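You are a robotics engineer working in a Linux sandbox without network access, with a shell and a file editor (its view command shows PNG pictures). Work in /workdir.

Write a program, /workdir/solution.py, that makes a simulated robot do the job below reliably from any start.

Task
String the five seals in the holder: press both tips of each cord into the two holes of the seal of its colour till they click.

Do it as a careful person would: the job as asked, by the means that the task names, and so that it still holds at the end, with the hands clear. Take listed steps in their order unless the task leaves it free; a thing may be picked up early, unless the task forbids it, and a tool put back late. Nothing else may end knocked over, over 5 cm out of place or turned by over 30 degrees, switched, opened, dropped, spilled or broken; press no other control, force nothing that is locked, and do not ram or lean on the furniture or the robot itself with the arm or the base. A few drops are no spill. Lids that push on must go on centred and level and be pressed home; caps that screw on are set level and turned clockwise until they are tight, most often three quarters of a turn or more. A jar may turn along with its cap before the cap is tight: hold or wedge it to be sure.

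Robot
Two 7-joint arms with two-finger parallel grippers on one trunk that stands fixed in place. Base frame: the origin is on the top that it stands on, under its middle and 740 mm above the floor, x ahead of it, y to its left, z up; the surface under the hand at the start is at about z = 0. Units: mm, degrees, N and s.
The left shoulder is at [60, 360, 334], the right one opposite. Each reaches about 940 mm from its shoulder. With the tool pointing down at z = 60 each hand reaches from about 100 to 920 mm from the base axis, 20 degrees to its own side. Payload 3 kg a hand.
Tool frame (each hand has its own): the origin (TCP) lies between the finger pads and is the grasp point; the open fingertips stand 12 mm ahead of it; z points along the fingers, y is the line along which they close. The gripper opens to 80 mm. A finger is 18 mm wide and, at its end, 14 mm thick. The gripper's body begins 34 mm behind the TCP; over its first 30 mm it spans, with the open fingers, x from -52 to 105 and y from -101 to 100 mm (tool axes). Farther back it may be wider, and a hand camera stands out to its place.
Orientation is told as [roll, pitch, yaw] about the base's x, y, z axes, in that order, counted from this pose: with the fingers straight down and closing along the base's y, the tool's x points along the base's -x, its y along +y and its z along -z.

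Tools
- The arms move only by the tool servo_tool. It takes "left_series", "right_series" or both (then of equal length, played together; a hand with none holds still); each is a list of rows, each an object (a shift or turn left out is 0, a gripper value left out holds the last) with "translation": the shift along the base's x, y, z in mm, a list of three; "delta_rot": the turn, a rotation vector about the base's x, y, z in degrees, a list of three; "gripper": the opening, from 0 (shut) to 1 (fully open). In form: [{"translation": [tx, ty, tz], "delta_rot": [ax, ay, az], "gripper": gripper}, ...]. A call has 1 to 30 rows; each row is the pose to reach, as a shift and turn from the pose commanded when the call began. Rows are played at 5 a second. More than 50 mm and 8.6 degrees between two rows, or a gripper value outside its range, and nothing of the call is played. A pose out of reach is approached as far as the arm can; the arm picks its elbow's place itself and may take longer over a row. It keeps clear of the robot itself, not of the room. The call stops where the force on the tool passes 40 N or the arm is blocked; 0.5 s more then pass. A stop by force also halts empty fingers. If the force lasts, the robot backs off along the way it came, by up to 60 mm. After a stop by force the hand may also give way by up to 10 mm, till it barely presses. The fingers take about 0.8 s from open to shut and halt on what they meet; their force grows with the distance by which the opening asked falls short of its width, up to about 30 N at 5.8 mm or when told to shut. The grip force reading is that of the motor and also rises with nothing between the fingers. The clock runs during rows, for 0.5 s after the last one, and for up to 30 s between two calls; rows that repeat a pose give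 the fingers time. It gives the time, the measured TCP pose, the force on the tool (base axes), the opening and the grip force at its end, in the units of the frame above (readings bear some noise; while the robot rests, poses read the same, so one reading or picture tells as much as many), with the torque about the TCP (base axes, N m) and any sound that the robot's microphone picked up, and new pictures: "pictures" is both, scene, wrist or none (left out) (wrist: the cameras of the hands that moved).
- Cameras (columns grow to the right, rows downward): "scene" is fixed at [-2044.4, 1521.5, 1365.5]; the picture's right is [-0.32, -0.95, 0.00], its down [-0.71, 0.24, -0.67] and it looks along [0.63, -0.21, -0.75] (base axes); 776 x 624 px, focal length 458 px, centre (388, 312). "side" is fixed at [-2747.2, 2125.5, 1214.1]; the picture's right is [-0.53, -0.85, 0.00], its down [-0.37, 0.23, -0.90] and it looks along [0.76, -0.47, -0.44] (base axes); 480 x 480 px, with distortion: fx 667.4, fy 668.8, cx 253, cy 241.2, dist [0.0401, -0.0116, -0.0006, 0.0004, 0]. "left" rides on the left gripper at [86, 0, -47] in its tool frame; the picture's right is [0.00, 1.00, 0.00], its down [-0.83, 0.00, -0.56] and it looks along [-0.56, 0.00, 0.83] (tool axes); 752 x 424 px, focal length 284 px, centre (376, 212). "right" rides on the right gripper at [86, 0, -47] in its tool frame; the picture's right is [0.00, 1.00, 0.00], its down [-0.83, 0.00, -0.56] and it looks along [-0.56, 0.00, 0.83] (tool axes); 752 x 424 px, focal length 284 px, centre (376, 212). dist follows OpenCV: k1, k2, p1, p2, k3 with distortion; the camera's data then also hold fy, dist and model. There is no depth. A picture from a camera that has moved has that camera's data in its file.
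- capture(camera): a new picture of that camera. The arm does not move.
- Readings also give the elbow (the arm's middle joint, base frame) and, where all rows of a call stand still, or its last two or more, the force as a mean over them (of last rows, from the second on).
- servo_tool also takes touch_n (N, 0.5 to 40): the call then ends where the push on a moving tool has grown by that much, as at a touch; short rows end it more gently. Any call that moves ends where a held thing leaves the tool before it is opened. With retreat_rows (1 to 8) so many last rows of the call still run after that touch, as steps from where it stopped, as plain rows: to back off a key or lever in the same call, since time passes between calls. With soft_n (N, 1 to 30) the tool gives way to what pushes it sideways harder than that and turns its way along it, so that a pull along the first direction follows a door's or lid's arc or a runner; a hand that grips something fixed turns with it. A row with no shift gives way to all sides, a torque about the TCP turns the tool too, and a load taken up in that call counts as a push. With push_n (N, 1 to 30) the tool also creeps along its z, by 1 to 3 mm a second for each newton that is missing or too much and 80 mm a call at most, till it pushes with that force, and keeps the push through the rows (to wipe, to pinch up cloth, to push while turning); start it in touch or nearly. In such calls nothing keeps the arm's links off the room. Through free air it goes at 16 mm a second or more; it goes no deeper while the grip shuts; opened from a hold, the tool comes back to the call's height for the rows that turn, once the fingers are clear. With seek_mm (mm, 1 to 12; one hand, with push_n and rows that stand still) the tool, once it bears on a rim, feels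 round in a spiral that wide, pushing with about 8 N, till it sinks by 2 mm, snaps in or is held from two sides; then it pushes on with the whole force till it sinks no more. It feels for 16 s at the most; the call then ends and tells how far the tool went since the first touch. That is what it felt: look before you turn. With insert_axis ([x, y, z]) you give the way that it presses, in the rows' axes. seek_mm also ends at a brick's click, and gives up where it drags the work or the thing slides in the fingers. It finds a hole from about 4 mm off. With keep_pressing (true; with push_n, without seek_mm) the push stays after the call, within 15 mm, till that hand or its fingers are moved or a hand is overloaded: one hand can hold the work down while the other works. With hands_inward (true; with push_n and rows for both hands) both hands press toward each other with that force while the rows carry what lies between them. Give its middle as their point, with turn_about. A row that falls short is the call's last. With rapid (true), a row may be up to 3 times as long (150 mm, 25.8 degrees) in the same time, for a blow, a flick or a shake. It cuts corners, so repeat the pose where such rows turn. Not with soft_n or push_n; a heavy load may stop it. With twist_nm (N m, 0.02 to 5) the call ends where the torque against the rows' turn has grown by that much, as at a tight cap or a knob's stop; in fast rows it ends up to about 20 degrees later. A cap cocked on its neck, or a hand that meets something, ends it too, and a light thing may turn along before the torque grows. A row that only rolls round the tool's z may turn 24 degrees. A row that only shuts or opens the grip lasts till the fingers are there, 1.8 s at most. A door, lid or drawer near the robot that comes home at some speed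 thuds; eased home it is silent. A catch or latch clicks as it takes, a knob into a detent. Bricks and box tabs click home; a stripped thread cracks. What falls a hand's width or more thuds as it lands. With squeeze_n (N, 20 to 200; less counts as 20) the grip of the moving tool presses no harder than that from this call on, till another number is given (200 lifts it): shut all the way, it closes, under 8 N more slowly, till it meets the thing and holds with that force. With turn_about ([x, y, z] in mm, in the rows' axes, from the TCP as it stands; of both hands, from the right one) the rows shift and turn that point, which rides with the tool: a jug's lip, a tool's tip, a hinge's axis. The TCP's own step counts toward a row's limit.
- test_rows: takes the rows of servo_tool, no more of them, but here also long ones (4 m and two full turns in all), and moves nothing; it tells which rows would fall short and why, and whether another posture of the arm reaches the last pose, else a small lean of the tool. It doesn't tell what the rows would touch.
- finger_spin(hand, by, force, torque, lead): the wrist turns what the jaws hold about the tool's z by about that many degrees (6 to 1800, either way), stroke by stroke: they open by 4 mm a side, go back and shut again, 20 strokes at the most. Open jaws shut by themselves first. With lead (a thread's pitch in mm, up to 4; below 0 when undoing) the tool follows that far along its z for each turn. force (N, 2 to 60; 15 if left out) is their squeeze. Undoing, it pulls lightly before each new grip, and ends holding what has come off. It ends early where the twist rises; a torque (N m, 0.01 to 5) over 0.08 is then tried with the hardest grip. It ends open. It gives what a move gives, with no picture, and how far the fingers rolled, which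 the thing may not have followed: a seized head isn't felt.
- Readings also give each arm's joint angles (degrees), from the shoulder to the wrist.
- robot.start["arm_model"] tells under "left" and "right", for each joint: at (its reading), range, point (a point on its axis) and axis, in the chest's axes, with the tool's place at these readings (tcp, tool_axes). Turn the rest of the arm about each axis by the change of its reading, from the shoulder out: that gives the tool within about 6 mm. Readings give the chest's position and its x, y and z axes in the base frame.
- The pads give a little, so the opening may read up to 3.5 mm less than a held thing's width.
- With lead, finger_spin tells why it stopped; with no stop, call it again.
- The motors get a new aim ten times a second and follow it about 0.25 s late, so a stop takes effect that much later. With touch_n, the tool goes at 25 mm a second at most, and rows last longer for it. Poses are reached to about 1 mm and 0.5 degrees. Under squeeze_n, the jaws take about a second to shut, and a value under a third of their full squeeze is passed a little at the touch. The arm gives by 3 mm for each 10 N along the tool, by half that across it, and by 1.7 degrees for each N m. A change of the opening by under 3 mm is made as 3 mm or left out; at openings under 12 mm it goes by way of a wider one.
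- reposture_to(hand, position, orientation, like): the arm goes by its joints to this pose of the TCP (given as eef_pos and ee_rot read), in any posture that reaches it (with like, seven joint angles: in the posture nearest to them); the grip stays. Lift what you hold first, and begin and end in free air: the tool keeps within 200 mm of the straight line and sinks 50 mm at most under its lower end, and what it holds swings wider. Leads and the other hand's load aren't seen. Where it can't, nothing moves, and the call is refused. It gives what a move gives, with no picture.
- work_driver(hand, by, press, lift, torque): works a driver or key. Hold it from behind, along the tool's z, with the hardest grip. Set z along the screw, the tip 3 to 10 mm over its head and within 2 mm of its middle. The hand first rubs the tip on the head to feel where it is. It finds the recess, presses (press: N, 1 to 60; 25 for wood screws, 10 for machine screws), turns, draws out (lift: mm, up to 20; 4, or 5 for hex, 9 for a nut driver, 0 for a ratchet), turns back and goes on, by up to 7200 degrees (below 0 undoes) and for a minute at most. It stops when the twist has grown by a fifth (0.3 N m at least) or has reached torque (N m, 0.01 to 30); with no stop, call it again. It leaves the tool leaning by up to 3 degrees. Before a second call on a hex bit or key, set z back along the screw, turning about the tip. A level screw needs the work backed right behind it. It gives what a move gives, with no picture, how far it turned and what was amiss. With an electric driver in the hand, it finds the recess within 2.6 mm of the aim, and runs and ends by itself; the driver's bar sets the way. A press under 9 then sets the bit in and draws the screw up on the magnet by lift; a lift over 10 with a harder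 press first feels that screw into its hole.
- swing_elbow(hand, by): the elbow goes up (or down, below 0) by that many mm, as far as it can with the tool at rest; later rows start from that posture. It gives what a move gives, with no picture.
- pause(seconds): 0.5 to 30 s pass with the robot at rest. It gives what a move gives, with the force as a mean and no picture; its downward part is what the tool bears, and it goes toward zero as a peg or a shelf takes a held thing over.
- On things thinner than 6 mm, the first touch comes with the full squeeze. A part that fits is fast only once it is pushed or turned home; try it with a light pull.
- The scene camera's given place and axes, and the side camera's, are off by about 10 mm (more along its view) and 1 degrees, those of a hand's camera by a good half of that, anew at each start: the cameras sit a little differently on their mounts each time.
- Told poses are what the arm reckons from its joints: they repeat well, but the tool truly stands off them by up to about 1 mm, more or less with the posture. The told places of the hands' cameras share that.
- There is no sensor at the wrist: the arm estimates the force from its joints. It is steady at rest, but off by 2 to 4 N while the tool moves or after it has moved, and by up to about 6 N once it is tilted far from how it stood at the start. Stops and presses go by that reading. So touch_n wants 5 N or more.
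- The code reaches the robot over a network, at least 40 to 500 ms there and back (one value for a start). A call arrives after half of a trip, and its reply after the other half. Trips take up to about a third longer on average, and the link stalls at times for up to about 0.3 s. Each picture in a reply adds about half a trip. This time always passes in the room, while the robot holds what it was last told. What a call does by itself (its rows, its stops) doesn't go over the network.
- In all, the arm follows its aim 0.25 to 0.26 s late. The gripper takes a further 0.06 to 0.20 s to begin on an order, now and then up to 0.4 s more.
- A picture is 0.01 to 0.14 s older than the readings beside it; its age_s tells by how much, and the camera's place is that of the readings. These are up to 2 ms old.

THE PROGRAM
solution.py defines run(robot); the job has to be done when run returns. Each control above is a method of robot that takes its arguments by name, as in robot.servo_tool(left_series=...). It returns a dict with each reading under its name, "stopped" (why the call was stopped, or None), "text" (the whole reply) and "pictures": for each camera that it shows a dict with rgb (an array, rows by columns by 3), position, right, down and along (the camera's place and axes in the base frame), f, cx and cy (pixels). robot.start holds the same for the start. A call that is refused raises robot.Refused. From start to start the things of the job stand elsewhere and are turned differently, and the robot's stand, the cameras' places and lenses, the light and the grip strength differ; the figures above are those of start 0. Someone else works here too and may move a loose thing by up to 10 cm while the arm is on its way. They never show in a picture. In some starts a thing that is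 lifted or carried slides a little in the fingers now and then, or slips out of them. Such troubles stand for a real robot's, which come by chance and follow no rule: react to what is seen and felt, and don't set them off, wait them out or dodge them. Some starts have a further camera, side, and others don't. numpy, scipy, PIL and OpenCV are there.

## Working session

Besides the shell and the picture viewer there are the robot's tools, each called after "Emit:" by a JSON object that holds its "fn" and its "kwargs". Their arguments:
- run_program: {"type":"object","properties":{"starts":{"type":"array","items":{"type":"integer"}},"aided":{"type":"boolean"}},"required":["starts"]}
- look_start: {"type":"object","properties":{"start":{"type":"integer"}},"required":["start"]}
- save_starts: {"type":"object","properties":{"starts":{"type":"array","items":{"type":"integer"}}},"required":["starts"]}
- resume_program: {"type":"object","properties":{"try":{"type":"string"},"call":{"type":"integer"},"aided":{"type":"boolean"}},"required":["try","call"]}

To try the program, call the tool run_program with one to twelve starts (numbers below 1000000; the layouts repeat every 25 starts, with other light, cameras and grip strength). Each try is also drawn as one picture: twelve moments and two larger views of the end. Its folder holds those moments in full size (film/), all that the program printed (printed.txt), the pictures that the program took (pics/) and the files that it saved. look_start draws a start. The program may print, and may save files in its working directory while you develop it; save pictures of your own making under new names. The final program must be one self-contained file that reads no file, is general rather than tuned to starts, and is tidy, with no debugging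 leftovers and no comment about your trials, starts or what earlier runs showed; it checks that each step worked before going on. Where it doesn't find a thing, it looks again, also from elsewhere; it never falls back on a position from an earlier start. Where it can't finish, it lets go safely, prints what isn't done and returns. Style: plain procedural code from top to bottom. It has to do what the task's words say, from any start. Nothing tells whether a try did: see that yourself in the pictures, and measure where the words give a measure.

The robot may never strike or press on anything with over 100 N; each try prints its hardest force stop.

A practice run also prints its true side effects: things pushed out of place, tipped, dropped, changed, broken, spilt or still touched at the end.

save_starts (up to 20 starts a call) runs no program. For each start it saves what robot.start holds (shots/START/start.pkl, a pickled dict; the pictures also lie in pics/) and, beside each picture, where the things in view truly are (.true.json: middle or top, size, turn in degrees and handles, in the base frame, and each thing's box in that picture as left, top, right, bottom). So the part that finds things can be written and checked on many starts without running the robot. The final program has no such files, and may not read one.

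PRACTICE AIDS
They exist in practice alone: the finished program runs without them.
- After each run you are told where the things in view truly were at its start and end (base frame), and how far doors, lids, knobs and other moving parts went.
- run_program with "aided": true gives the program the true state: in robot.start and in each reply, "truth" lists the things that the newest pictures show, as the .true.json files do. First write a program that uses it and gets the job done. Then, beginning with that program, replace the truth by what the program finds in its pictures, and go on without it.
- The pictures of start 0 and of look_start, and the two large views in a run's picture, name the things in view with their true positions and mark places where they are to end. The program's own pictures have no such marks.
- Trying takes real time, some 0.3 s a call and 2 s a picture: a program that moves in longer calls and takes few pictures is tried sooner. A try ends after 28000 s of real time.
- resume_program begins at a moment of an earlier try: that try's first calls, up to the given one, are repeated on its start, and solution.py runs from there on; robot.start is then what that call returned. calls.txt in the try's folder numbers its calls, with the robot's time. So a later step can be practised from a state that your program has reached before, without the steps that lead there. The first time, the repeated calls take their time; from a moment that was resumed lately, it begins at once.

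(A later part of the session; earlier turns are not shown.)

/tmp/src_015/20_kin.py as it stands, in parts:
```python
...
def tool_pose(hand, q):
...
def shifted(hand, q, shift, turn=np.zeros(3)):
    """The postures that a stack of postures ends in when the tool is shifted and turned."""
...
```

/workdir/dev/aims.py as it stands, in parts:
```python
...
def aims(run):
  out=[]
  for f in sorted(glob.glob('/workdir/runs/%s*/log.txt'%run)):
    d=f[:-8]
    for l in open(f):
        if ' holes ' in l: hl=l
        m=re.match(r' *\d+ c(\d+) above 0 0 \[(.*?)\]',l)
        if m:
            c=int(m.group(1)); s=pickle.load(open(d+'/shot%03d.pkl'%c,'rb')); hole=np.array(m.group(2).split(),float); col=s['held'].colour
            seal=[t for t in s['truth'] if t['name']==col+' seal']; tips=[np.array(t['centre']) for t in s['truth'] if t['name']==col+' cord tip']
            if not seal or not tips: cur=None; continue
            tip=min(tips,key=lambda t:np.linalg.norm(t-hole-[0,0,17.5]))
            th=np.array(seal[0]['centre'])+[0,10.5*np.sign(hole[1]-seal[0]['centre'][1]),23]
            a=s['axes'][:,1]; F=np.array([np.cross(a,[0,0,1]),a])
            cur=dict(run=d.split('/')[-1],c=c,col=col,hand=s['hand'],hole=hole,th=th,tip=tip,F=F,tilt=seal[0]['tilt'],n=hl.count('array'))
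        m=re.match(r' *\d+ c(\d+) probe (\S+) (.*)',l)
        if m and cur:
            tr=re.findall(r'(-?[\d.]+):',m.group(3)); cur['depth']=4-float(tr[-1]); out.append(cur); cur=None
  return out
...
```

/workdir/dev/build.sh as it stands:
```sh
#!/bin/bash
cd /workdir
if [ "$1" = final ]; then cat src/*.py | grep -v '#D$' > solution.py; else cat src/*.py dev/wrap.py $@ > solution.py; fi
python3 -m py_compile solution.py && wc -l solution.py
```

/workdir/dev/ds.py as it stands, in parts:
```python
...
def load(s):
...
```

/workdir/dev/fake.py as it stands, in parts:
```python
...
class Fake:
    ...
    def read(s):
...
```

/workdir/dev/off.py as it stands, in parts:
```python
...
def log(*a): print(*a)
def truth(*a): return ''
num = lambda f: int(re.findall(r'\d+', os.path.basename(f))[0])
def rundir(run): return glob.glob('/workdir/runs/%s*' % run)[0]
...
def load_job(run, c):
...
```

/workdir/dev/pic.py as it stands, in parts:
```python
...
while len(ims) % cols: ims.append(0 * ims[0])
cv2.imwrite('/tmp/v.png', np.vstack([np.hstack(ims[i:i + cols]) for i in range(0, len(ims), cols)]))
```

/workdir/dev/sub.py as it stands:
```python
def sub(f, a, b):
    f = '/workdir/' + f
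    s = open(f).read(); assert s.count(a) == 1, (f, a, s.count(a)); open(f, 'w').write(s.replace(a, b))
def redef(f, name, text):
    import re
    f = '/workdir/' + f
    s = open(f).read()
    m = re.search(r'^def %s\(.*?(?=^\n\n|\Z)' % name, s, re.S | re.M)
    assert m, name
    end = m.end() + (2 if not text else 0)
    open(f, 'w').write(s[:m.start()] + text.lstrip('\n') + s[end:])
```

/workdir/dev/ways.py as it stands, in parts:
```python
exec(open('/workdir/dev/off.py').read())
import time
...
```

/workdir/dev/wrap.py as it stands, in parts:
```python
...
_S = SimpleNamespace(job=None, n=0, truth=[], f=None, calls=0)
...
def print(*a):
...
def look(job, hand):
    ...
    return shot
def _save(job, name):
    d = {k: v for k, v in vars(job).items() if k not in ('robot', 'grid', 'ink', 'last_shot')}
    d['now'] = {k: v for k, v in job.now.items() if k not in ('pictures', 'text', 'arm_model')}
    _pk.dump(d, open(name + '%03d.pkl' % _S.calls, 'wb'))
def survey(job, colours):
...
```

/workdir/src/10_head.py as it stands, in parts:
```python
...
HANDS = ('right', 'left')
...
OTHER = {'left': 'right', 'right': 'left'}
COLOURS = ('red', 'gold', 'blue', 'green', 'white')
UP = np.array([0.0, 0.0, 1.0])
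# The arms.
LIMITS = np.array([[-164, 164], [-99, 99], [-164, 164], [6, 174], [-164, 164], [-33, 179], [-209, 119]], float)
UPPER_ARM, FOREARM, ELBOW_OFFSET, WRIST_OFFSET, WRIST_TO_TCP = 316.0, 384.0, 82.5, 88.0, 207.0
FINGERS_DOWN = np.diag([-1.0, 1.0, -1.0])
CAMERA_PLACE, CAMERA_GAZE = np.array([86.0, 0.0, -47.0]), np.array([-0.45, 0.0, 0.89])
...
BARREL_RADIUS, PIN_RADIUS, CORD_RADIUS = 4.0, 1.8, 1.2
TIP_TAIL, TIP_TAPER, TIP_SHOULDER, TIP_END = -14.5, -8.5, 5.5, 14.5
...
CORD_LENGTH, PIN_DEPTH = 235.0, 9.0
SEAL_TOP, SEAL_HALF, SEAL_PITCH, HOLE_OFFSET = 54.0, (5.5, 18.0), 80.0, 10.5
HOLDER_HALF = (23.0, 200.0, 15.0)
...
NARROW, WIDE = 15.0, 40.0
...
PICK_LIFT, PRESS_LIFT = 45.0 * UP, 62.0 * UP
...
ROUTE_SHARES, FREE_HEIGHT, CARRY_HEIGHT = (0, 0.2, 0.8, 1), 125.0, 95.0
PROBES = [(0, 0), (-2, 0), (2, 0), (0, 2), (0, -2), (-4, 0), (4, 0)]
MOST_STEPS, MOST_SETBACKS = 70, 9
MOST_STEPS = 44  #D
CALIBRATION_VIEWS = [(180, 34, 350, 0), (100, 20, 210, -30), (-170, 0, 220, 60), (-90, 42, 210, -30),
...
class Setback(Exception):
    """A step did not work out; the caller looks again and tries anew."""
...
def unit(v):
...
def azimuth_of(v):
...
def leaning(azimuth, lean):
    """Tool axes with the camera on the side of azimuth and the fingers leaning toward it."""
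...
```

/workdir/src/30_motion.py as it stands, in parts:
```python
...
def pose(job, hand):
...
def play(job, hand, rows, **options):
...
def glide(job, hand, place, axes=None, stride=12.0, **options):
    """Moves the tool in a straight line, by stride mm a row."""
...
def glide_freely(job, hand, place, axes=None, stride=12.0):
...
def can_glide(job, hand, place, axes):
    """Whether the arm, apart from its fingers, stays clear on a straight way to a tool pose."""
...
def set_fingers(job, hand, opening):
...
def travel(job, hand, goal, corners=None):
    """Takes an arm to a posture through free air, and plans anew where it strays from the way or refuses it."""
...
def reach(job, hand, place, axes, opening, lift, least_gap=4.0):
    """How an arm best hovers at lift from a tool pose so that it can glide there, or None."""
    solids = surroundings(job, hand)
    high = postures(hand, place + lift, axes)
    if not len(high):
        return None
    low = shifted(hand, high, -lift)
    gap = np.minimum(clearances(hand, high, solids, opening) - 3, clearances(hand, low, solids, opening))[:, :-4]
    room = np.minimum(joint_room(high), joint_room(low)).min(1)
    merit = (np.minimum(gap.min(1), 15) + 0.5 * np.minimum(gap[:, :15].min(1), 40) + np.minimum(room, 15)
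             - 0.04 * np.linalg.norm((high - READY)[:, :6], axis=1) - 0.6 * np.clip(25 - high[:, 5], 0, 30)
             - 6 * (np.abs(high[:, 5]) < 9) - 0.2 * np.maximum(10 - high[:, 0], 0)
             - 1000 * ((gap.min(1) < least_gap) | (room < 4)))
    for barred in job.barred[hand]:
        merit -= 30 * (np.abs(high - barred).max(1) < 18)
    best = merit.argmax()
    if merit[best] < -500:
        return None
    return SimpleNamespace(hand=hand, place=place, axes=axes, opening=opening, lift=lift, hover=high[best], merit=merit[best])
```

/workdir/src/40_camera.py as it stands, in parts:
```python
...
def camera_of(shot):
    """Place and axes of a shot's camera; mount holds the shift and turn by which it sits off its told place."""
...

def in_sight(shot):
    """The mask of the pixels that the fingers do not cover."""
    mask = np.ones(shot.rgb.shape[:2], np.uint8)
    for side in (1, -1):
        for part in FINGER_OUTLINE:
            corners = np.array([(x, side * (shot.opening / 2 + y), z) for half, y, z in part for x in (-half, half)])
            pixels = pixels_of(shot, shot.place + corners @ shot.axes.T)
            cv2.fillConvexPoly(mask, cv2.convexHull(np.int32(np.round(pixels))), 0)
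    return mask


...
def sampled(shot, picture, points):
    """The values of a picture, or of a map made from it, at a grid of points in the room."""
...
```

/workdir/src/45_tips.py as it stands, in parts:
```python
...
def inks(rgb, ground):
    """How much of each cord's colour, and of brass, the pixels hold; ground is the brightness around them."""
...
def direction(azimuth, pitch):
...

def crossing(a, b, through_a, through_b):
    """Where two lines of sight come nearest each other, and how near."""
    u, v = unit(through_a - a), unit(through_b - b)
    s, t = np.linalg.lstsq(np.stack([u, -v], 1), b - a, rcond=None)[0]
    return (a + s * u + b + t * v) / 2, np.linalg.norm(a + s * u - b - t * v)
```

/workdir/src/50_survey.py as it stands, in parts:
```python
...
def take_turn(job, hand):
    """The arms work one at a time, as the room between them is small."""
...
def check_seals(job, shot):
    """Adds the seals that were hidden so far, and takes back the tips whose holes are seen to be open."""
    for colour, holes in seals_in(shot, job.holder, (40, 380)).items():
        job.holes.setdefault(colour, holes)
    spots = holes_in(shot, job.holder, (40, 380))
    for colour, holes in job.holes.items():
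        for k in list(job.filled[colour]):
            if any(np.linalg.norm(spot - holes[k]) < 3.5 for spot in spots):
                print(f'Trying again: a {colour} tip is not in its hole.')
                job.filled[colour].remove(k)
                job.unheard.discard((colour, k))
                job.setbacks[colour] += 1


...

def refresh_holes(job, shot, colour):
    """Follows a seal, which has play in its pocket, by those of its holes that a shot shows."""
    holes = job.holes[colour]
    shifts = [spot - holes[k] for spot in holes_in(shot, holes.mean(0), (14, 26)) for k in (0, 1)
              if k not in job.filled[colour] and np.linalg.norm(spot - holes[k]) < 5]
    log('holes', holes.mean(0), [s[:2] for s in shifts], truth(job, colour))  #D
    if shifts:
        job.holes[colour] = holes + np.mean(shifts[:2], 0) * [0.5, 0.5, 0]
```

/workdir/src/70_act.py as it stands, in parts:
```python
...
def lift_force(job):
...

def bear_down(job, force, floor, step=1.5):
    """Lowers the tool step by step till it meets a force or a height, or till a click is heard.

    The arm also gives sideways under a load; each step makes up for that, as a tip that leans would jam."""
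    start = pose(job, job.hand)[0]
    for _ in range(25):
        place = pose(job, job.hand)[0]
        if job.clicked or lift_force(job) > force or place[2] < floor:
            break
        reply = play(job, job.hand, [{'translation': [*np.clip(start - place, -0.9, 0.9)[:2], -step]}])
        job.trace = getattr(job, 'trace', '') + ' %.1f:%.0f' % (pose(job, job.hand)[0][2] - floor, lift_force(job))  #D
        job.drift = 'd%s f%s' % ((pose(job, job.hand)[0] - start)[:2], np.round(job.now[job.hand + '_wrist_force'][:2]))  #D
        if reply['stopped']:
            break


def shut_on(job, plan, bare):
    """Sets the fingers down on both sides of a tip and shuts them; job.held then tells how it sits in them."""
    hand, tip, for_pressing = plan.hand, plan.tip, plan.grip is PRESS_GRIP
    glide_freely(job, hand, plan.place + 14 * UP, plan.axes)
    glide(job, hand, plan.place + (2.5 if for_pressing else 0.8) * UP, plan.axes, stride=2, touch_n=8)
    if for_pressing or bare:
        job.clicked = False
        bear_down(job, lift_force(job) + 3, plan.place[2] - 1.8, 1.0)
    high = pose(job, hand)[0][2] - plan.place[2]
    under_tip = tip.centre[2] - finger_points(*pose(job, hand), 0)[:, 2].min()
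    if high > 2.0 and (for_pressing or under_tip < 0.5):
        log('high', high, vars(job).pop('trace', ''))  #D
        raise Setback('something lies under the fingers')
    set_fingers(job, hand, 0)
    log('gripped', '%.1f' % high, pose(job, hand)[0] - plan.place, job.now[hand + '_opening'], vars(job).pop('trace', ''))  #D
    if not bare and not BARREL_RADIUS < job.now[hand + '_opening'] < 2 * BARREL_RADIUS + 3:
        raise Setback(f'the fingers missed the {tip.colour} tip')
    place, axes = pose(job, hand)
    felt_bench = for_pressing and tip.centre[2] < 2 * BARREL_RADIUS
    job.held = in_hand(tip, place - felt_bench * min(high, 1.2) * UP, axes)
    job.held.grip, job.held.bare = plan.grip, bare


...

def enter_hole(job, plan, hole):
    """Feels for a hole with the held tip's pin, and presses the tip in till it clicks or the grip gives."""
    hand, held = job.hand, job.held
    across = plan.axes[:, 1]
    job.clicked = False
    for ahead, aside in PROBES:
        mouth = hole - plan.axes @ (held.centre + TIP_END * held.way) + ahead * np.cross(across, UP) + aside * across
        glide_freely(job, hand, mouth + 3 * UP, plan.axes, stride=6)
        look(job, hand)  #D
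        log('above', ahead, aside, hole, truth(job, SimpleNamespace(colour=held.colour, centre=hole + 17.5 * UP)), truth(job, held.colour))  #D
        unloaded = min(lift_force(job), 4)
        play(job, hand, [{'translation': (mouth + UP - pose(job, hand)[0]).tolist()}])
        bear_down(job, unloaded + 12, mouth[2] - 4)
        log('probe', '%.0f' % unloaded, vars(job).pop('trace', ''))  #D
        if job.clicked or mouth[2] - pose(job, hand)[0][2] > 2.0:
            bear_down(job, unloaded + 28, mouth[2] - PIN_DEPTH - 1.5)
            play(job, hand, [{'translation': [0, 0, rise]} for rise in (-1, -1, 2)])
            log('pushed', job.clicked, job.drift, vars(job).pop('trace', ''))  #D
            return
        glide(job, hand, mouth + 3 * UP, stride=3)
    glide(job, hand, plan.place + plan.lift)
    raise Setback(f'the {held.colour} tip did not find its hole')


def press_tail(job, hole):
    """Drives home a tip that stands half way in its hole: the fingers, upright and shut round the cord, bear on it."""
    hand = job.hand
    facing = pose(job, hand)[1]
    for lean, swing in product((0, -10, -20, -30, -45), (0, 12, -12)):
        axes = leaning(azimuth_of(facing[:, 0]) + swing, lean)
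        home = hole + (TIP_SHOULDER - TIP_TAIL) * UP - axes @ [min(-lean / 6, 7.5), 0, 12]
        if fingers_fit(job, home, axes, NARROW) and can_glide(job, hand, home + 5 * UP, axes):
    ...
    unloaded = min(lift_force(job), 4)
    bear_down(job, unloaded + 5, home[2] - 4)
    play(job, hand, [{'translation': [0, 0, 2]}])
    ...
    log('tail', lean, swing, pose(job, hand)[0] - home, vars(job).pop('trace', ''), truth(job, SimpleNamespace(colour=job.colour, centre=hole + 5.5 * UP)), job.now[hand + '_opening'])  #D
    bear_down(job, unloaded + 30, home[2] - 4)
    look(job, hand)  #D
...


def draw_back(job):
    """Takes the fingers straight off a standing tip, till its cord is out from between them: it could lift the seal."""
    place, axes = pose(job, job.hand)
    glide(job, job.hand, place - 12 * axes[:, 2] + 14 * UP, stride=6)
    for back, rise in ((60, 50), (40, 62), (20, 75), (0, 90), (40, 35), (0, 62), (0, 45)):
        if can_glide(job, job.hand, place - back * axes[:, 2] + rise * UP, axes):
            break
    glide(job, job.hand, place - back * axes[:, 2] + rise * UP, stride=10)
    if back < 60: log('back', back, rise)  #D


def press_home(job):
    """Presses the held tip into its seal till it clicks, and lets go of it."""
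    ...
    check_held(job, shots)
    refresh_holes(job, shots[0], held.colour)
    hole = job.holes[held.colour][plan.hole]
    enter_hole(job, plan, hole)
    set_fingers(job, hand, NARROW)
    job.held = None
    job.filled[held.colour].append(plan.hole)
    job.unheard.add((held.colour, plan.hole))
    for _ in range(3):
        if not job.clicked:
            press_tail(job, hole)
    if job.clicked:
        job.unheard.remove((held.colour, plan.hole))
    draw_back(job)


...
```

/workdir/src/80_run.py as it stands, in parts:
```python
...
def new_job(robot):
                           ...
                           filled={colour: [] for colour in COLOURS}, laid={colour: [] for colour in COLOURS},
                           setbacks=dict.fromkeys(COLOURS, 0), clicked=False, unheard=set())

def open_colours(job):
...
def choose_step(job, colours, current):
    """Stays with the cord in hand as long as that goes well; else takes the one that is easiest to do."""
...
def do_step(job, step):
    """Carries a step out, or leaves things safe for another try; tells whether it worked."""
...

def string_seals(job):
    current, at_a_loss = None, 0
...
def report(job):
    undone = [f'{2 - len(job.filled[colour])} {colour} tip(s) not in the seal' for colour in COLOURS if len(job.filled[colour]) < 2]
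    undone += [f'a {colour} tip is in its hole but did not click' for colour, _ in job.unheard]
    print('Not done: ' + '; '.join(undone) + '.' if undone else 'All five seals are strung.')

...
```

```bash
cd /workdir && cat > /tmp/g.py <<'E'
exec(open('/workdir/dev/off.py').read())
A = pickle.load(open('/tmp/aims.pkl', 'rb'))
def bare_pin(shots, hole):
    step = 0.25
    up, aside = np.mgrid[-1:11:step, -6:6:step]
    views = [sampled(shot, shot.rgb, hole + up[..., None] * UP + aside[..., None] * unit(np.cross(UP, hole - camera_of(shot)[0]))) for shot in shots]
    width = step * np.min([inks(view, 1)['gold'] for view in views], 0).sum(1)
    return step * ((width > 1.8) & (width < 5.8)).sum(), views, width
R = []
for a in A:
    s = a['shots'][2]; s.rgb = np.float32(s.rgb); eye = camera_of(s)[0]
    for t in s.truth:
        if t['name'].endswith('cord tip') and abs(t['centre'][0] - 271) < 3 and 58 < t['centre'][2] < 69:
            col = t['name'].split()[0]; hole = np.array(t['centre']) * [1, 1, 0] + [0, 0, 54]
            d = hole - eye; az = np.degrees(np.arctan(abs(d[1] / d[0])))
            if np.linalg.norm(d) < 185 and az < 68 and sampled(s, in_sight(s), np.array([[hole + 8 * UP]]))[0, 0] and d @ s.axes[:, 2] > 20:
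                g, v, w = bare_pin([s], hole); R.append((col, t['centre'][2] - 59.5, g, round(np.linalg.norm(d)), round(az), a['run'][-3:], a['c'], v[0], w))
for col in COLOURS:
    h = [r[2] for r in R if r[0] == col and r[1] < 2 and r[4] < 56]; print(col, len(h), np.sort(h)[-10:].tolist(), [r[1:5] for r in R if r[0] == col and r[1] >= 2])
S = sorted([r for r in R if r[4] < 56 or r[1] > 2], key=lambda r: -r[2])[:16] + [r for r in R if r[0] == 'gold' and r[4] < 56][:8]
ims = [cv2.resize(np.uint8(np.clip(r[7][::-1, :, ::-1] * 110, 0, 255)), None, fx=2.5, fy=2.5) for r in S]
for im, r in zip(ims, S): cv2.putText(im, '%.1f %.1f' % r[1:3], (2, 12), 0, 0.4, (255, 255, 0))
cv2.imwrite('/tmp/v.png', np.vstack([np.hstack(ims[i:i + 8]) for i in (0, 8, 16)]))
print([np.median(r[8][16:]).round(1) for r in R if r[0] == 'gold' and r[4] < 56])
E
python3 /tmp/g.py; python3 - <<'E'
import pickle
L=pickle.load(open('/workdir/dev/layouts.pkl','rb')); print(type(L), list(L.items())[:2] if isinstance(L,dict) else L[:2])
E
sed -n 1,25p dev/ways.py
```

```text
red 18 [0.0, 0.5, 0.5, 0.75, 0.75, 1.0, 1.25, 1.25, 2.0, 12.0] [(4.5, 4.0, 131, 53), (4.5, 0.0, 158, 68), (4.5, 5.0, 169, 61)]
gold 33 [0.75, 0.75, 0.75, 1.0, 1.0, 1.25, 1.25, 1.5, 1.75, 1.75] []
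blue 28 [0.0, 0.0, 0.0, 0.0, 0.0, 0.0, 0.25, 0.25, 0.5, 2.5] []
green 26 [0.0, 0.0, 0.0, 0.0, 0.0, 0.0, 0.0, 0.25, 0.25, 0.5] [(6.5, 4.75, 184, 68), (7.5, 4.75, 142, 56), (7.5, 5.5, 160, 60)]
white 21 [0.0, 0.0, 0.0, 0.0, 0.0, 0.0, 0.0, 0.25, 0.5, 1.75] []
[7.6, 7.2, 7.2, 7.3, 7.7, 7.9, 7.7, 7.5, 7.1, 7.4, 7.7, 7.5, 7.7, 7.9, 7.7, 7.7, 7.8, 8.0, 7.4, 7.2, 7.4, 7.2, 7.5, 7.7, 7.2, 7.4, 7.5, 7.7, 7.2, 9.1, 6.9, 7.6, 7.5]
<class 'dict'> [(0, (array([ 368.85262863, -107.16766411,    0.        ]), 18.0, 30.0)), (1, (array([424.42213615,  21.13853995,   0.        ]), 24.0, -70.0))]
exec(open('/workdir/dev/off.py').read())
import time
def log(*a): res.append(a[0][0] + (str(a[1]) if a[0] == 'detour' else ''))
for f in sorted(glob.glob('/workdir/runs/%s*/log.txt' % sys.argv[1])):
    run = f.split('/')[-2]; hand = 'left'; out = []; seen = set()
    for l in open(f):
        m = re.search(r'STEP \w+ \w+ (\w+)', l)
        if m: prev, hand = hand, m.group(1)
        m = re.search(r'c(\d+) (detour \d+|NOWAY \w+) (\[.*?\]) (\[.*?\])', l)
        if not m or int(m.group(1)) < 40: continue
        a, b = np.array(eval(m.group(3))), np.array(eval(m.group(4)))
        key = tuple(np.round(np.append(a, b) / 8))
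        if key in seen: continue
        seen.add(key)
        h = m.group(2).split()[1] if 'NOWAY' in l else prev if np.abs(b - PARKED).max() < 1 else hand
        d = rundir(run); n = max(k for k in map(num, glob.glob(d + '/job*.pkl')) if k <= int(m.group(1)))
        job = SimpleNamespace(**pickle.load(open(d + '/job%03d.pkl' % n, 'rb')))
        job.now[OTHER[h] + '_joint angles'] = PARKED
        res = []; t = time.time()
        try: n = len(plan_way(new_way(job, h, a, b, None), a, b, job.dice, 0))
        except Setback: n = 0
        out.append('%s:%s>%s/%d(%.0fs)' % (m.group(1), m.group(2)[0] + m.group(2)[-1], ''.join(res) or 0, n, time.time() - t))
    print(run, ' '.join(out))
```

View /tmp/v.png

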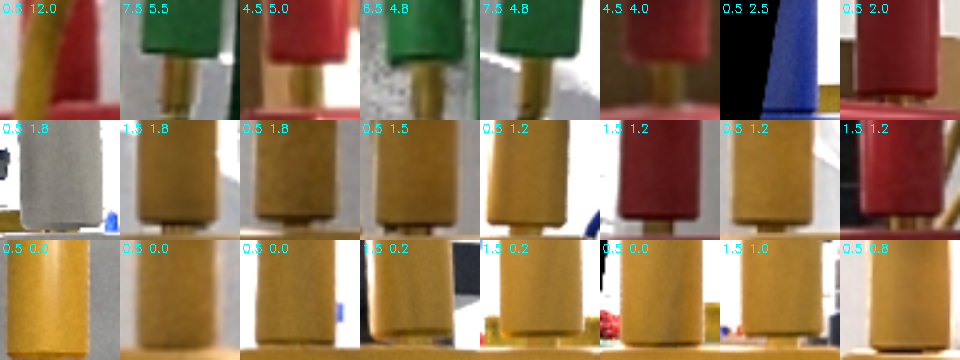

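```bash
cd /workdir && python3 dev/pic.py 019_start200 2 1 130,120,620,424 213 216; cp /tmp/v.png /tmp/v1.png; python3 dev/pic.py 019_start216 2 1 130,120,620,424 903 906; python3 -c "
import cv2,numpy as np; cv2.imwrite('/tmp/v.png',np.vstack([cv2.imread('/tmp/v1.png'),cv2.imread('/tmp/v.png')]))"
```

```text
(no output)
```

View /tmp/v.png

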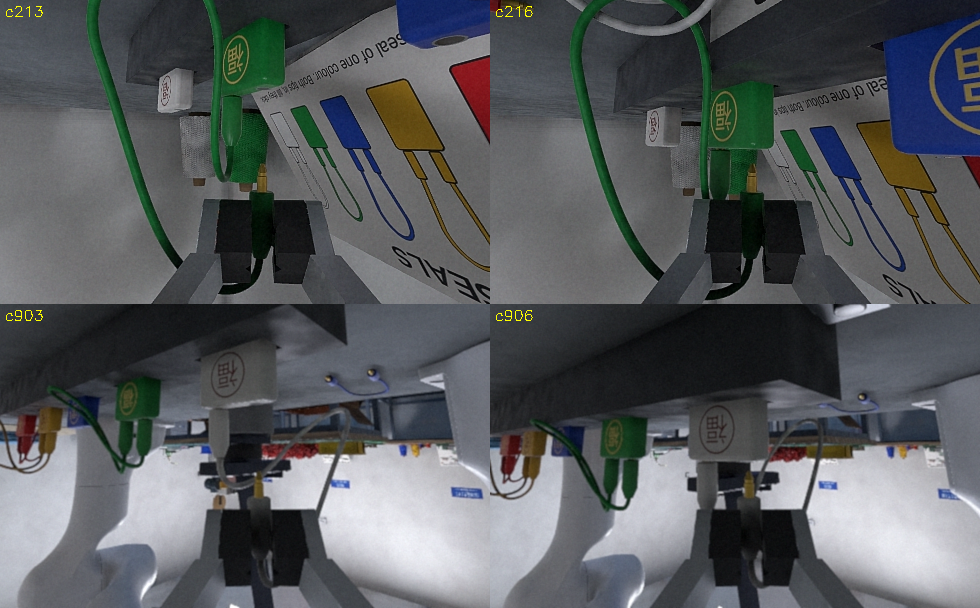

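```bash
cd /workdir && cp -r src /tmp/src019 && cat > /tmp/e.py <<'E'
exec(open('/workdir/dev/sub.py').read())
H,K,M,C,T,S,P,A,R = ['src/%s.py' % n for n in '10_head 20_kin 30_motion 40_camera 45_tips 50_survey 60_plan 70_act 80_run'.split()]
sub(H, '[6, 174]', '[38, 174]')
sub(H, 'PROBES = [(0, 0), (-2, 0), (2, 0), (0, 2), (0, -2), (-4, 0), (4, 0)]', 'PROBES = (0, -1.8, 1.8, -3.6, 3.6)')
sub(H, 'SEAL_TOP, SEAL_HALF, SEAL_PITCH, HOLE_OFFSET = 54.0, (5.5, 18.0), 80.0, 10.5', 'SEAL_TOP, SEAL_HALF, SEAL_ROUNDING, SEAL_PITCH, HOLE_OFFSET = 54.0, np.array([5.5, 18.0]), 3.0, 80.0, 10.5')
sub(M, '''- 0.2 * np.maximum(10 - high[:, 0], 0)
''', '''- 0.2 * np.maximum(10 - high[:, 0], 0) - 0.7 * np.maximum(70 - low[:, 3], 0)
''')
sub(T, '''def crossing(''', '''def bare_pin(shots, hole, colour):
    """How much more of a pin shows over a hole, in all of some low shots, than when its tip is home."""
    step = 0.25
    up, aside = np.mgrid[-1:11:step, -6:6:step]
    brass = [inks(sampled(shot, shot.rgb, hole + up[..., None] * UP + aside[..., None] * across_view(shot, hole)), 1)['gold']
             for shot in shots]
    width = step * np.min(brass, 0).sum(1)
    return step * ((width > PIN_RADIUS) & (width < PIN_RADIUS + BARREL_RADIUS)).sum() - (colour != 'gold')


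def crossing(''')
sub(C, '''def in_sight(shot):''', '''def across_view(shot, point):
    return unit(np.cross(UP, point - camera_of(shot)[0]))


def in_sight(shot):''')
redef(S, 'refresh_holes', '''
def follow_seal(job, shot, colour):
    """Follows a seal, which has play in its pocket, by the edges of its two ends in a level shot."""
    step, middle = 0.2, job.holes[colour].mean(0)
    across, level = across_view(shot, middle), job.frame[:, :2]
    end = level @ (np.sign(across @ level) * (SEAL_HALF - SEAL_ROUNDING)) + SEAL_ROUNDING * across
    shifts = np.arange(-5.6, 5.7, step)
    score = -0.05 * np.abs(shifts)
    for side in (1, -1):
        points = middle + side * end - np.outer(np.arange(3, 20), UP) + shifts[:, None, None] * across
        view = cv2.GaussianBlur(np.log(sampled(shot, shot.rgb, points) + 0.15), (0, 0), 1.5)
        score += np.sqrt(np.linalg.norm(np.gradient(view, step, axis=0), axis=-1)).mean(1)
    job.holes[colour] = job.holes[colour] + shifts[score.argmax()] * across
    log('holes', middle, '%.1f' % shifts[score.argmax()], truth(job, colour))  #D


def low_views(job, colour):
    """The ways to look at a seal from a little above its top, each with a second place to look from; the best first."""
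    middle, plans = job.holes[colour].mean(0), []
    for distance, lean, hand in product((145, 125), (-62, -48), HANDS):
        for behind, swing in product((1, -1), (-42, -22, 0, 22, 42)):
            azimuth = azimuth_of(behind * job.back) + swing
            axes = leaning(azimuth, lean)
            place = middle + distance * direction(azimuth, 10) - axes @ CAMERA_PLACE
            plan = reach(job, hand, place, axes, NARROW, PICK_LIFT, 8)
            if plan:
                plan.merit += distance / 3 - lean / 3 + 12 * (hand == job.hand) + job.dice.uniform(0, 6)
                plans.append(plan)
    return sorted(plans, key=lambda plan: -plan.merit)


def proud_tips(job, colour):
    """By how much the tips in a seal stand out of their holes, for those that are not home; None if it cannot be seen."""
    for plan in low_views(job, colour)[:4]:
        try:
            take_turn(job, plan.hand)
            set_fingers(job, plan.hand, 0)
            travel(job, plan.hand, plan.hover)
            glide_freely(job, plan.hand, plan.place, plan.axes)
            shots = [look(job, plan.hand)]
            beside = (plan.place + aside * plan.axes[:, 1] for aside in (25, -25))
            for place in islice((place for place in beside if can_glide(job, plan.hand, place, plan.axes)), 1):
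                glide(job, plan.hand, place)
                shots.append(look(job, plan.hand))
            glide(job, plan.hand, plan.place + plan.lift)
        except Setback as setback:
            log('view failed', setback)  #D
            continue
        gaps = {k: bare_pin(shots, job.holes[colour][k], colour) for k in job.filled[colour]}
        log('gaps', colour, plan.hand, round(azimuth_of(plan.axes[:, 0])), round(plan.place[2]), len(shots), [(gap, truth(job, SimpleNamespace(colour=colour, centre=job.holes[colour][k] + 5.5 * UP))[5:-18]) for k, gap in gaps.items()])  #D
        return {k: gap for k, gap in gaps.items() if gap > 1.4}
    return None
''')
redef(A, 'bear_down', '''
def bear_down(job, force, floor, step=1.5):
    """Lowers the tool step by step toward a place, till it is there or meets a force, or till a click is heard.

    The arm also gives sideways under a load; each step makes up for that, as a tip that leans would jam."""
    for _ in range(25):
        place = pose(job, job.hand)[0]
        if job.clicked or lift_force(job) > force or place[2] < floor[2]:
            break
        reply = play(job, job.hand, [{'translation': [*np.clip(floor - place, -0.9, 0.9)[:2], -step]}])
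        job.trace = getattr(job, 'trace', '') + ' %.1f:%.0f' % (pose(job, job.hand)[0][2] - floor[2], lift_force(job))  #D
        job.drift = 'd%s f%s' % ((pose(job, job.hand)[0] - floor)[:2], np.round(job.now[job.hand + '_wrist_force'][:2]))  #D
        if reply['stopped']:
            break
''')
sub(A, 'plan.place[2] - 1.8, 1.0)', 'plan.place - 1.8 * UP, 1.0)')
redef(A, 'enter_hole', '''
def enter_hole(job, plan):
    """Feels for a hole with the held tip's pin, and presses the tip in till it clicks or the grip gives."""
    hand, held = job.hand, job.held
    pin, forward = plan.axes @ (held.centre + TIP_END * held.way), np.cross(plan.axes[:, 1], UP)
    job.clicked = False
    for ahead in PROBES:
        glide_freely(job, hand, job.holes[held.colour][plan.hole] - pin + ahead * forward + 4 * UP, plan.axes, stride=6)
        follow_seal(job, look(job, hand), held.colour)
        mouth = job.holes[held.colour][plan.hole] - pin + ahead * forward
        log('above', ahead, 0, job.holes[held.colour][plan.hole], truth(job, SimpleNamespace(colour=held.colour, centre=pose(job, hand)[0] + pin + 14.5 * UP)))  #D
        unloaded = min(lift_force(job), 4)
        glide(job, hand, mouth + 1.5 * UP)
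        bear_down(job, unloaded + 11, mouth - 4 * UP)
        log('probe', '%.0f' % unloaded, vars(job).pop('trace', ''))  #D
        if mouth[2] - pose(job, hand)[0][2] > 2.2:
            bear_down(job, unloaded + 28, np.append(pose(job, hand)[0][:2], mouth[2] - PIN_DEPTH - 1.5))
            log('pushed', job.clicked, job.drift, vars(job).pop('trace', ''))  #D
        if job.clicked or mouth[2] - pose(job, hand)[0][2] > 3.3:
            play(job, hand, [{'translation': [0, 0, rise]} for rise in (-1, -1, 2)])
            job.holes[held.colour] += ahead * forward
            return
        play(job, hand, [{'translation': [0, 0, 6 + 0.25 * lift_force(job)]}])
    glide(job, hand, plan.place + plan.lift)
    raise Setback(f'the {held.colour} tip did not find its hole')
''')
sub(A, '''    bear_down(job, unloaded + 5, home[2] - 4)''', '''    bear_down(job, unloaded + 5, home - 4 * UP)''')
sub(A, '''    bear_down(job, unloaded + 30, home[2] - 4)''', '''    bear_down(job, unloaded + 30, home - 4 * UP)''')
sub(A, '''    refresh_holes(job, shots[0], held.colour)
    hole = job.holes[held.colour][plan.hole]
    enter_hole(job, plan, hole)
    set_fingers(job, hand, NARROW)
''', '''    enter_hole(job, plan)
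    watch(job, 'pushed')  #D
    set_fingers(job, hand, NARROW)
    watch(job, 'opened')  #D
''')
sub(A, '''    job.unheard.add((held.colour, plan.hole))
    for _ in range(3):
        if not job.clicked:
            press_tail(job, hole)
    if job.clicked:
        job.unheard.remove((held.colour, plan.hole))
    draw_back(job)
''', '''    job.seen_home.discard(held.colour)
    finish_press(job, job.holes[held.colour][plan.hole])


def press_again(job, colour, k):
    """Comes down on a tip that stands out of its hole, and drives it home."""
    hole = job.holes[colour][k]
    job.colour = colour  #D
    plans = [reach(job, hand, hole + 42 * UP, leaning(azimuth_of(side * job.along) + swing, 0), NARROW, PRESS_LIFT)
             for swing, side, hand in product((0, 25, -25), (1, -1), HANDS)]
    plan = max(filter(None, plans), default=None,
               key=lambda plan: plan.merit + 8 * (plan.hand == job.hand) - 15 * abs(plan.axes[:, 0] @ job.back))
    if not plan:
        raise Setback(f'the {colour} seal is out of reach')
    take_turn(job, plan.hand)
    set_fingers(job, plan.hand, NARROW)
    travel(job, plan.hand, plan.hover)
    glide(job, plan.hand, plan.place, plan.axes, stride=5, touch_n=12)
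    job.clicked = False
    finish_press(job, hole)
''')
sub(A, '''def press_home(job):''', '''def finish_press(job, hole):
    for _ in range(2):
        if not job.clicked:
            press_tail(job, hole)
    draw_back(job)


def press_home(job):''')
redef(A, 'draw_back', '''
def draw_back(job):
    """Draws the fingers out from under the cord of a standing tip before they rise: a tug would unseat the tip."""
    hand = job.hand
    axes = pose(job, hand)[1]
    away = -axes[:, 2] * [1, 1, 0]
    for choices in ([(45, 12), (35, 20), (17, 22)], [(35, 30), (20, 30), (0, 30)], [(10, 50), (0, 35), (0, 15)]):
        places = [pose(job, hand)[0] + back * away + rise * UP for back, rise in choices]
        glide(job, hand, next((place for place in places if can_glide(job, hand, place, axes)), places[-1]), stride=8)
        watch(job, 'back%d' % choices[0][1])  #D
''')
sub(S, '''    """Adds the seals that were hidden so far, and takes back the tips whose holes are seen to be open."""''', '''    """Adds the seals that were hidden so far, and notes the holes that are seen although they should be filled."""''')
sub(S, '''    for colour, holes in job.holes.items():
        for k in list(job.filled[colour]):
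            if any(np.linalg.norm(spot - holes[k]) < 3.5 for spot in spots):
                print(f'Trying again: a {colour} tip is not in its hole.')
                job.filled[colour].remove(k)
                job.unheard.discard((colour, k))
                job.setbacks[colour] += 1
''', '''    job.gaping = [(colour, k) for colour, holes in job.holes.items() for k in job.filled[colour]
                  if any(np.linalg.norm(spot - holes[k]) < 4.5 for spot in spots)]
''')
sub(R, 'clicked=False, unheard=set())', 'clicked=False, gaping=[], seen_home=set())')
redef(R, 'string_seals', '''
def check_seating(job, colour):
    """Looks whether the tips in a seal are home, presses again those that are not, and takes back those that are gone."""
    proud = proud_tips(job, colour)
    gone = [k for k in job.filled[colour] if (colour, k) in job.gaping and k not in (proud or {})]
    if proud == {} and not gone:
        job.seen_home.add(colour)
        return
    job.setbacks[colour] += 2
    for k in gone:
        print(f'Trying again: a {colour} tip is not in its hole.')
        job.filled[colour].remove(k)
    for k in proud or {}:
        print(f'Trying again: a {colour} tip is not home.')
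        try:
            press_again(job, colour, k)
        except Setback as setback:
            print(f'Trying again: {setback}.')


def string_seals(job):
    current, at_a_loss = None, 0
    for _ in range(MOST_STEPS):
        survey(job, [current] if current in open_colours(job) else open_colours(job))
        doubtful = [colour for colour in COLOURS if job.filled[colour] and job.setbacks[colour] < 2 * MOST_SETBACKS
                    and (colour in dict(job.gaping) or not (open_colours(job) or colour in job.seen_home))]
        for colour in doubtful:
            check_seating(job, colour)
        if doubtful:
            continue
        if not open_colours(job):
            return
        step = choose_step(job, open_colours(job), current)
        if step:
            current, at_a_loss = step.pick.tip.colour, 0
            log('STEP', current, 'pull' if step.bare else 'move' if step.spots else 'press', step.pick.hand, step.pick.tip.centre, tuple(vars(step.pick.grip).values())[:3], round(step.trouble, 1))  #D
            if not do_step(job, step) and job.setbacks[current] % 3 == 0:
                current = None
        elif at_a_loss < 2:
            current, at_a_loss = None, at_a_loss + 1
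            take_turn(job, OTHER[job.hand])
        else:
            raise Setback('no loose tip can be taken')
''')
sub(R, '''    undone += [f'a {colour} tip is in its hole but did not click' for colour, _ in job.unheard]
''', '''    undone += [f'{colour} tips not seen to be home' for colour in COLOURS if len(job.filled[colour]) == 2 and colour not in job.seen_home]
''')
sub('dev/wrap.py', '''def _save(job, name):''', '''def watch(job, what):
    if len(job.filled[job.colour]) + (what in ('pushed', 'opened')) < 2: return
    stale = [t['centre'] for t in _S.truth if t['name'] == job.colour + ' cord tip']
    look(job, job.hand)
    tips = [t['centre'] for t in _S.truth if t['name'] in (job.colour + ' cord tip', job.colour + ' seal', job.colour + ' cord')]
    log('watch', what, 'PROUD' * any(t[2] > 62 for t in _S.truth and [t['centre'] for t in _S.truth if t['name'] == job.colour + ' cord tip']), tips, stale)
def _save(job, name):''')
sub('dev/off.py', "def truth(*a): return ''", "def truth(*a): return ''\ndef watch(*a): pass")
E
python3 /tmp/e.py && dev/build.sh && python3 dev/names.py; cat > /tmp/a.py <<'E'
exec(open('/workdir/dev/off.py').read())
import time
from collections import Counter
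A = pickle.load(open('/tmp/aims.pkl', 'rb')); cnt = Counter(); errs = []
def log(*a): pass
for run in sorted({a['run'] for a in A}):
    job = load_job(run, 100); out = []
    for a in A:
        if a['run'] != run: continue
        s = a['shots'][2]; s.rgb = np.float32(s.rgb); h = s.hand; col = a['col']
        keep = job.holes[col]; k = np.argmin(np.linalg.norm(keep - a['hole'], axis=1))
        follow_seal(job, s, col)
        pin = s.place + s.axes @ (a['held'].centre + TIP_END * a['held'].way)
        errs.append(a['F'] @ (a['tip'] - a['th'] - pin + job.holes[col][k])); job.holes[col] = keep
        q = shifted(h, s.q[None], -12 * UP)[0]; away = -s.axes[:, 2] * [1, 1, 0]; key = ''
        for choices in ([(45, 12), (35, 20), (17, 22)], [(35, 30), (20, 30), (0, 30)], [(10, 50), (0, 35), (0, 15)]):
            p, ax = tool_pose(h, q)
            job.now.update({h + '_joint angles': q, h + '_eef_pos': p, h + '_ee_rot': Rotation.from_matrix(ax @ FINGERS_DOWN).as_euler('xyz', degrees=True)})
            i = next((i for i, (b, r) in enumerate(choices) if can_glide(job, h, p + b * away + r * UP, ax)), 3); key += str(i)
            b, r = choices[min(i, 2)]; q = shifted(h, q[None], b * away + r * UP)[0]
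        cnt[key] += 1
    t = time.time()
    for col in COLOURS:
        job.filled[col] = [0, 1]
        v = low_views(job, col); out.append('%d:%s%d/%d' % (len(v), v[0].hand[0], azimuth_of(v[0].axes[:, 0]), v[0].place[2]) if v else 'NONE')
    print(run, *out, round(time.time() - t))
print(cnt); errs = np.array(errs); print(errs.std(0).round(2).tolist(), np.sort(abs(errs), 0)[-4:].T)
E
python3 /tmp/a.py
```

```text
1782 solution.py
unused local arm_balls finger
unused local idle_arm_solids frames
unused local plan_way least
unused local can_glide shift
unused local can_glide turn
unused local in_sight side
unused local holes_in soft
unused local seals_in across
unused local seals_in s
unused local misfit holes
unused local outline_gap centre
unused local outline_gap ring
unused local slide_in points
unused local bare_pin hole
unused local bare_pin up
unused local bare_pin aside
unused local check_seals spots
unused local locate_stretch second
unused local finger_points opening
unused local finger_points outline
unused local plan_moving hands
unused local draw_back away
unused local open_colours job
unused local report job
unused local truth job
unused local _R __init__
unused local _R __getattr__
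unused ['_time']
017_start102 14:r-138/132 43:r-42/132 40:r-22/132 45:r-42/132 40:r0/132 2
017_start108 8:r-137/133 11:r-137/133 24:r138/111 22:r138/111 24:r-41/133 2
017_start110 34:r0/133 19:r42/111 24:r138/111 30:r-41/133 28:r-41/133 2
017_start121 37:r-41/133 47:r-21/133 64:r-41/133 62:r-41/133 50:r22/133 2
017_start123 41:r-41/133 35:r-137/133 29:r42/133 39:r138/111 14:r138/133 2
019_start200 30:r0/129 19:r-138/132 24:r137/111 24:r137/111 18:r-42/132 2
019_start204 50:r-41/133 59:r-41/133 70:r0/133 52:r-41/133 47:r0/133 2
019_start205 44:r0/133 37:r22/133 40:r42/133 26:r138/111 11:r138/133 2
019_start206 20:r42/111 26:r42/129 37:r138/111 24:r-41/132 30:r-21/132 2
019_start207 12:r-137/133 31:r138/133 18:r138/111 20:r-41/133 26:r0/111 2
019_start209 38:r-41/133 43:r-41/133 52:r-41/133 56:r-41/133 44:r42/133 2
019_start211 8:r-138/133 13:r-138/133 32:r-42/111 36:r-42/133 36:r-22/133 2
019_start212 34:r-42/133 37:r-42/133 50:r41/133 48:r-22/133 44:r41/133 2
019_start214 52:l-21/133 71:l-41/133 59:l42/133 49:l42/133 40:l22/133 2
019_start215 44:r-42/133 45:r21/133 44:r41/133 32:r41/111 23:r41/111 2
019_start216 52:r-21/133 69:r22/133 39:r22/133 28:r42/133 18:r-41/111 2
019_start222 22:r22/111 19:r42/111 30:r138/111 22:r138/111 11:r138/133 2
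Counter({'000': 117, '100': 12, '200': 8, '001': 7, '333': 6, '020': 5, '221': 3, '220': 3, '002': 2, '110': 2, '010': 2, '011': 1, '210': 1, '121': 1, '330': 1})
[0.65, 0.44] [[1.7 1.7 2.2 2.3]
 [1.2 1.2 1.4 1.5]]
```

```bash
cd /workdir && cat > /tmp/e.py <<'E'
exec(open('/workdir/dev/sub.py').read())
H,K,M,C,T,S,P,A,R = ['src/%s.py' % n for n in '10_head 20_kin 30_motion 40_camera 45_tips 50_survey 60_plan 70_act 80_run'.split()]
sub(R, '''        doubtful = [colour for colour in COLOURS if job.filled[colour] and job.setbacks[colour] < 2 * MOST_SETBACKS
                    and (colour in dict(job.gaping) or not (open_colours(job) or colour in job.seen_home))]
''', '''        doubtful = doubtful_colours(job)
''')
sub(R, '''def check_seating(job, colour):''', '''def doubtful_colours(job):
    """The seals to look at from the side: where a hole shows or no click was heard, and in the end all of them."""
    return [colour for colour in COLOURS if job.filled[colour] and job.setbacks[colour] < 2 * MOST_SETBACKS
            and (colour in dict(job.gaping) or colour in job.unheard or not (open_colours(job) or colour in job.seen_home))]


def check_seating(job, colour):''')
sub(R, '''    proud = proud_tips(job, colour)
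''', '''    job.unheard.discard(colour)
    job.seen_home.discard(colour)
    proud = proud_tips(job, colour)
''')
sub(R, 'gaping=[], seen_home', 'gaping=[], unheard=set(), seen_home')
sub(A, '''    finish_press(job, job.holes[held.colour][plan.hole])
''', '''    finish_press(job, held.colour, plan.hole)
''')
sub(A, '''    finish_press(job, hole)
''', '''    finish_press(job, colour, k)
''')
redef(A, 'finish_press', '''
def finish_press(job, colour, k):
    for _ in range(2):
        if not job.clicked:
            press_tail(job, job.holes[colour][k])
    if not job.clicked:
        job.unheard.add(colour)
    draw_back(job)
''')
E
python3 /tmp/e.py; cat > dev/exp5.py <<'E'

_bear, _play, _enter = bear_down, play, enter_hole
_S.fake = False; _S.faked = set()
def enter_hole(job, plan):
    on = int(abs(job.robot.start['pictures']['scene']['position'][0]) * 10) % 3 == 0
    c = job.held.colour; n = len(job.filled[c])
    _S.fake = on and c not in _S.faked and (job.dice.random() < (0.7 if n else 0.25) or (c == 'gold' and n == 1))
    if _S.fake: _S.faked.add(c); log('PRINT FAKE', c, n)
    try: _enter(job, plan)
    finally: _S.fake = False
def bear_down(job, force, floor, step=1.5):
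    if _S.fake and force > 22:
        job.clicked = True
        return
    return _bear(job, force, floor, step)
def play(job, hand, rows, **o):
    if _S.fake and len(rows) == 3 and rows[2].get('translation') == [0, 0, 2]: rows = rows[2:]
    return _play(job, hand, rows, **o)
E
sed -i 's/^MOST_STEPS = 44  #D/MOST_STEPS = 50  #D/' src/10_head.py; dev/build.sh dev/exp5.py; python3 - <<'E'
import pickle,glob
print([(f.split('/')[-2], int(abs(pickle.load(open(f,'rb'))['pictures']['scene']['position'][0])*10)%3) for f in sorted(glob.glob('/workdir/shots/*/start.pkl'))][:30])
E
```

```text
1809 solution.py
[('0', 2), ('1', 0), ('10', 1), ('11', 0), ('12', 1), ('13', 1), ('14', 0), ('15', 0), ('16', 1), ('17', 2), ('18', 0), ('19', 1), ('2', 1), ('20', 0), ('21', 0), ('22', 1), ('23', 2), ('24', 2), ('3', 1), ('4', 1), ('5', 1), ('6', 1), ('7', 1), ('8', 1), ('9', 2)]
```

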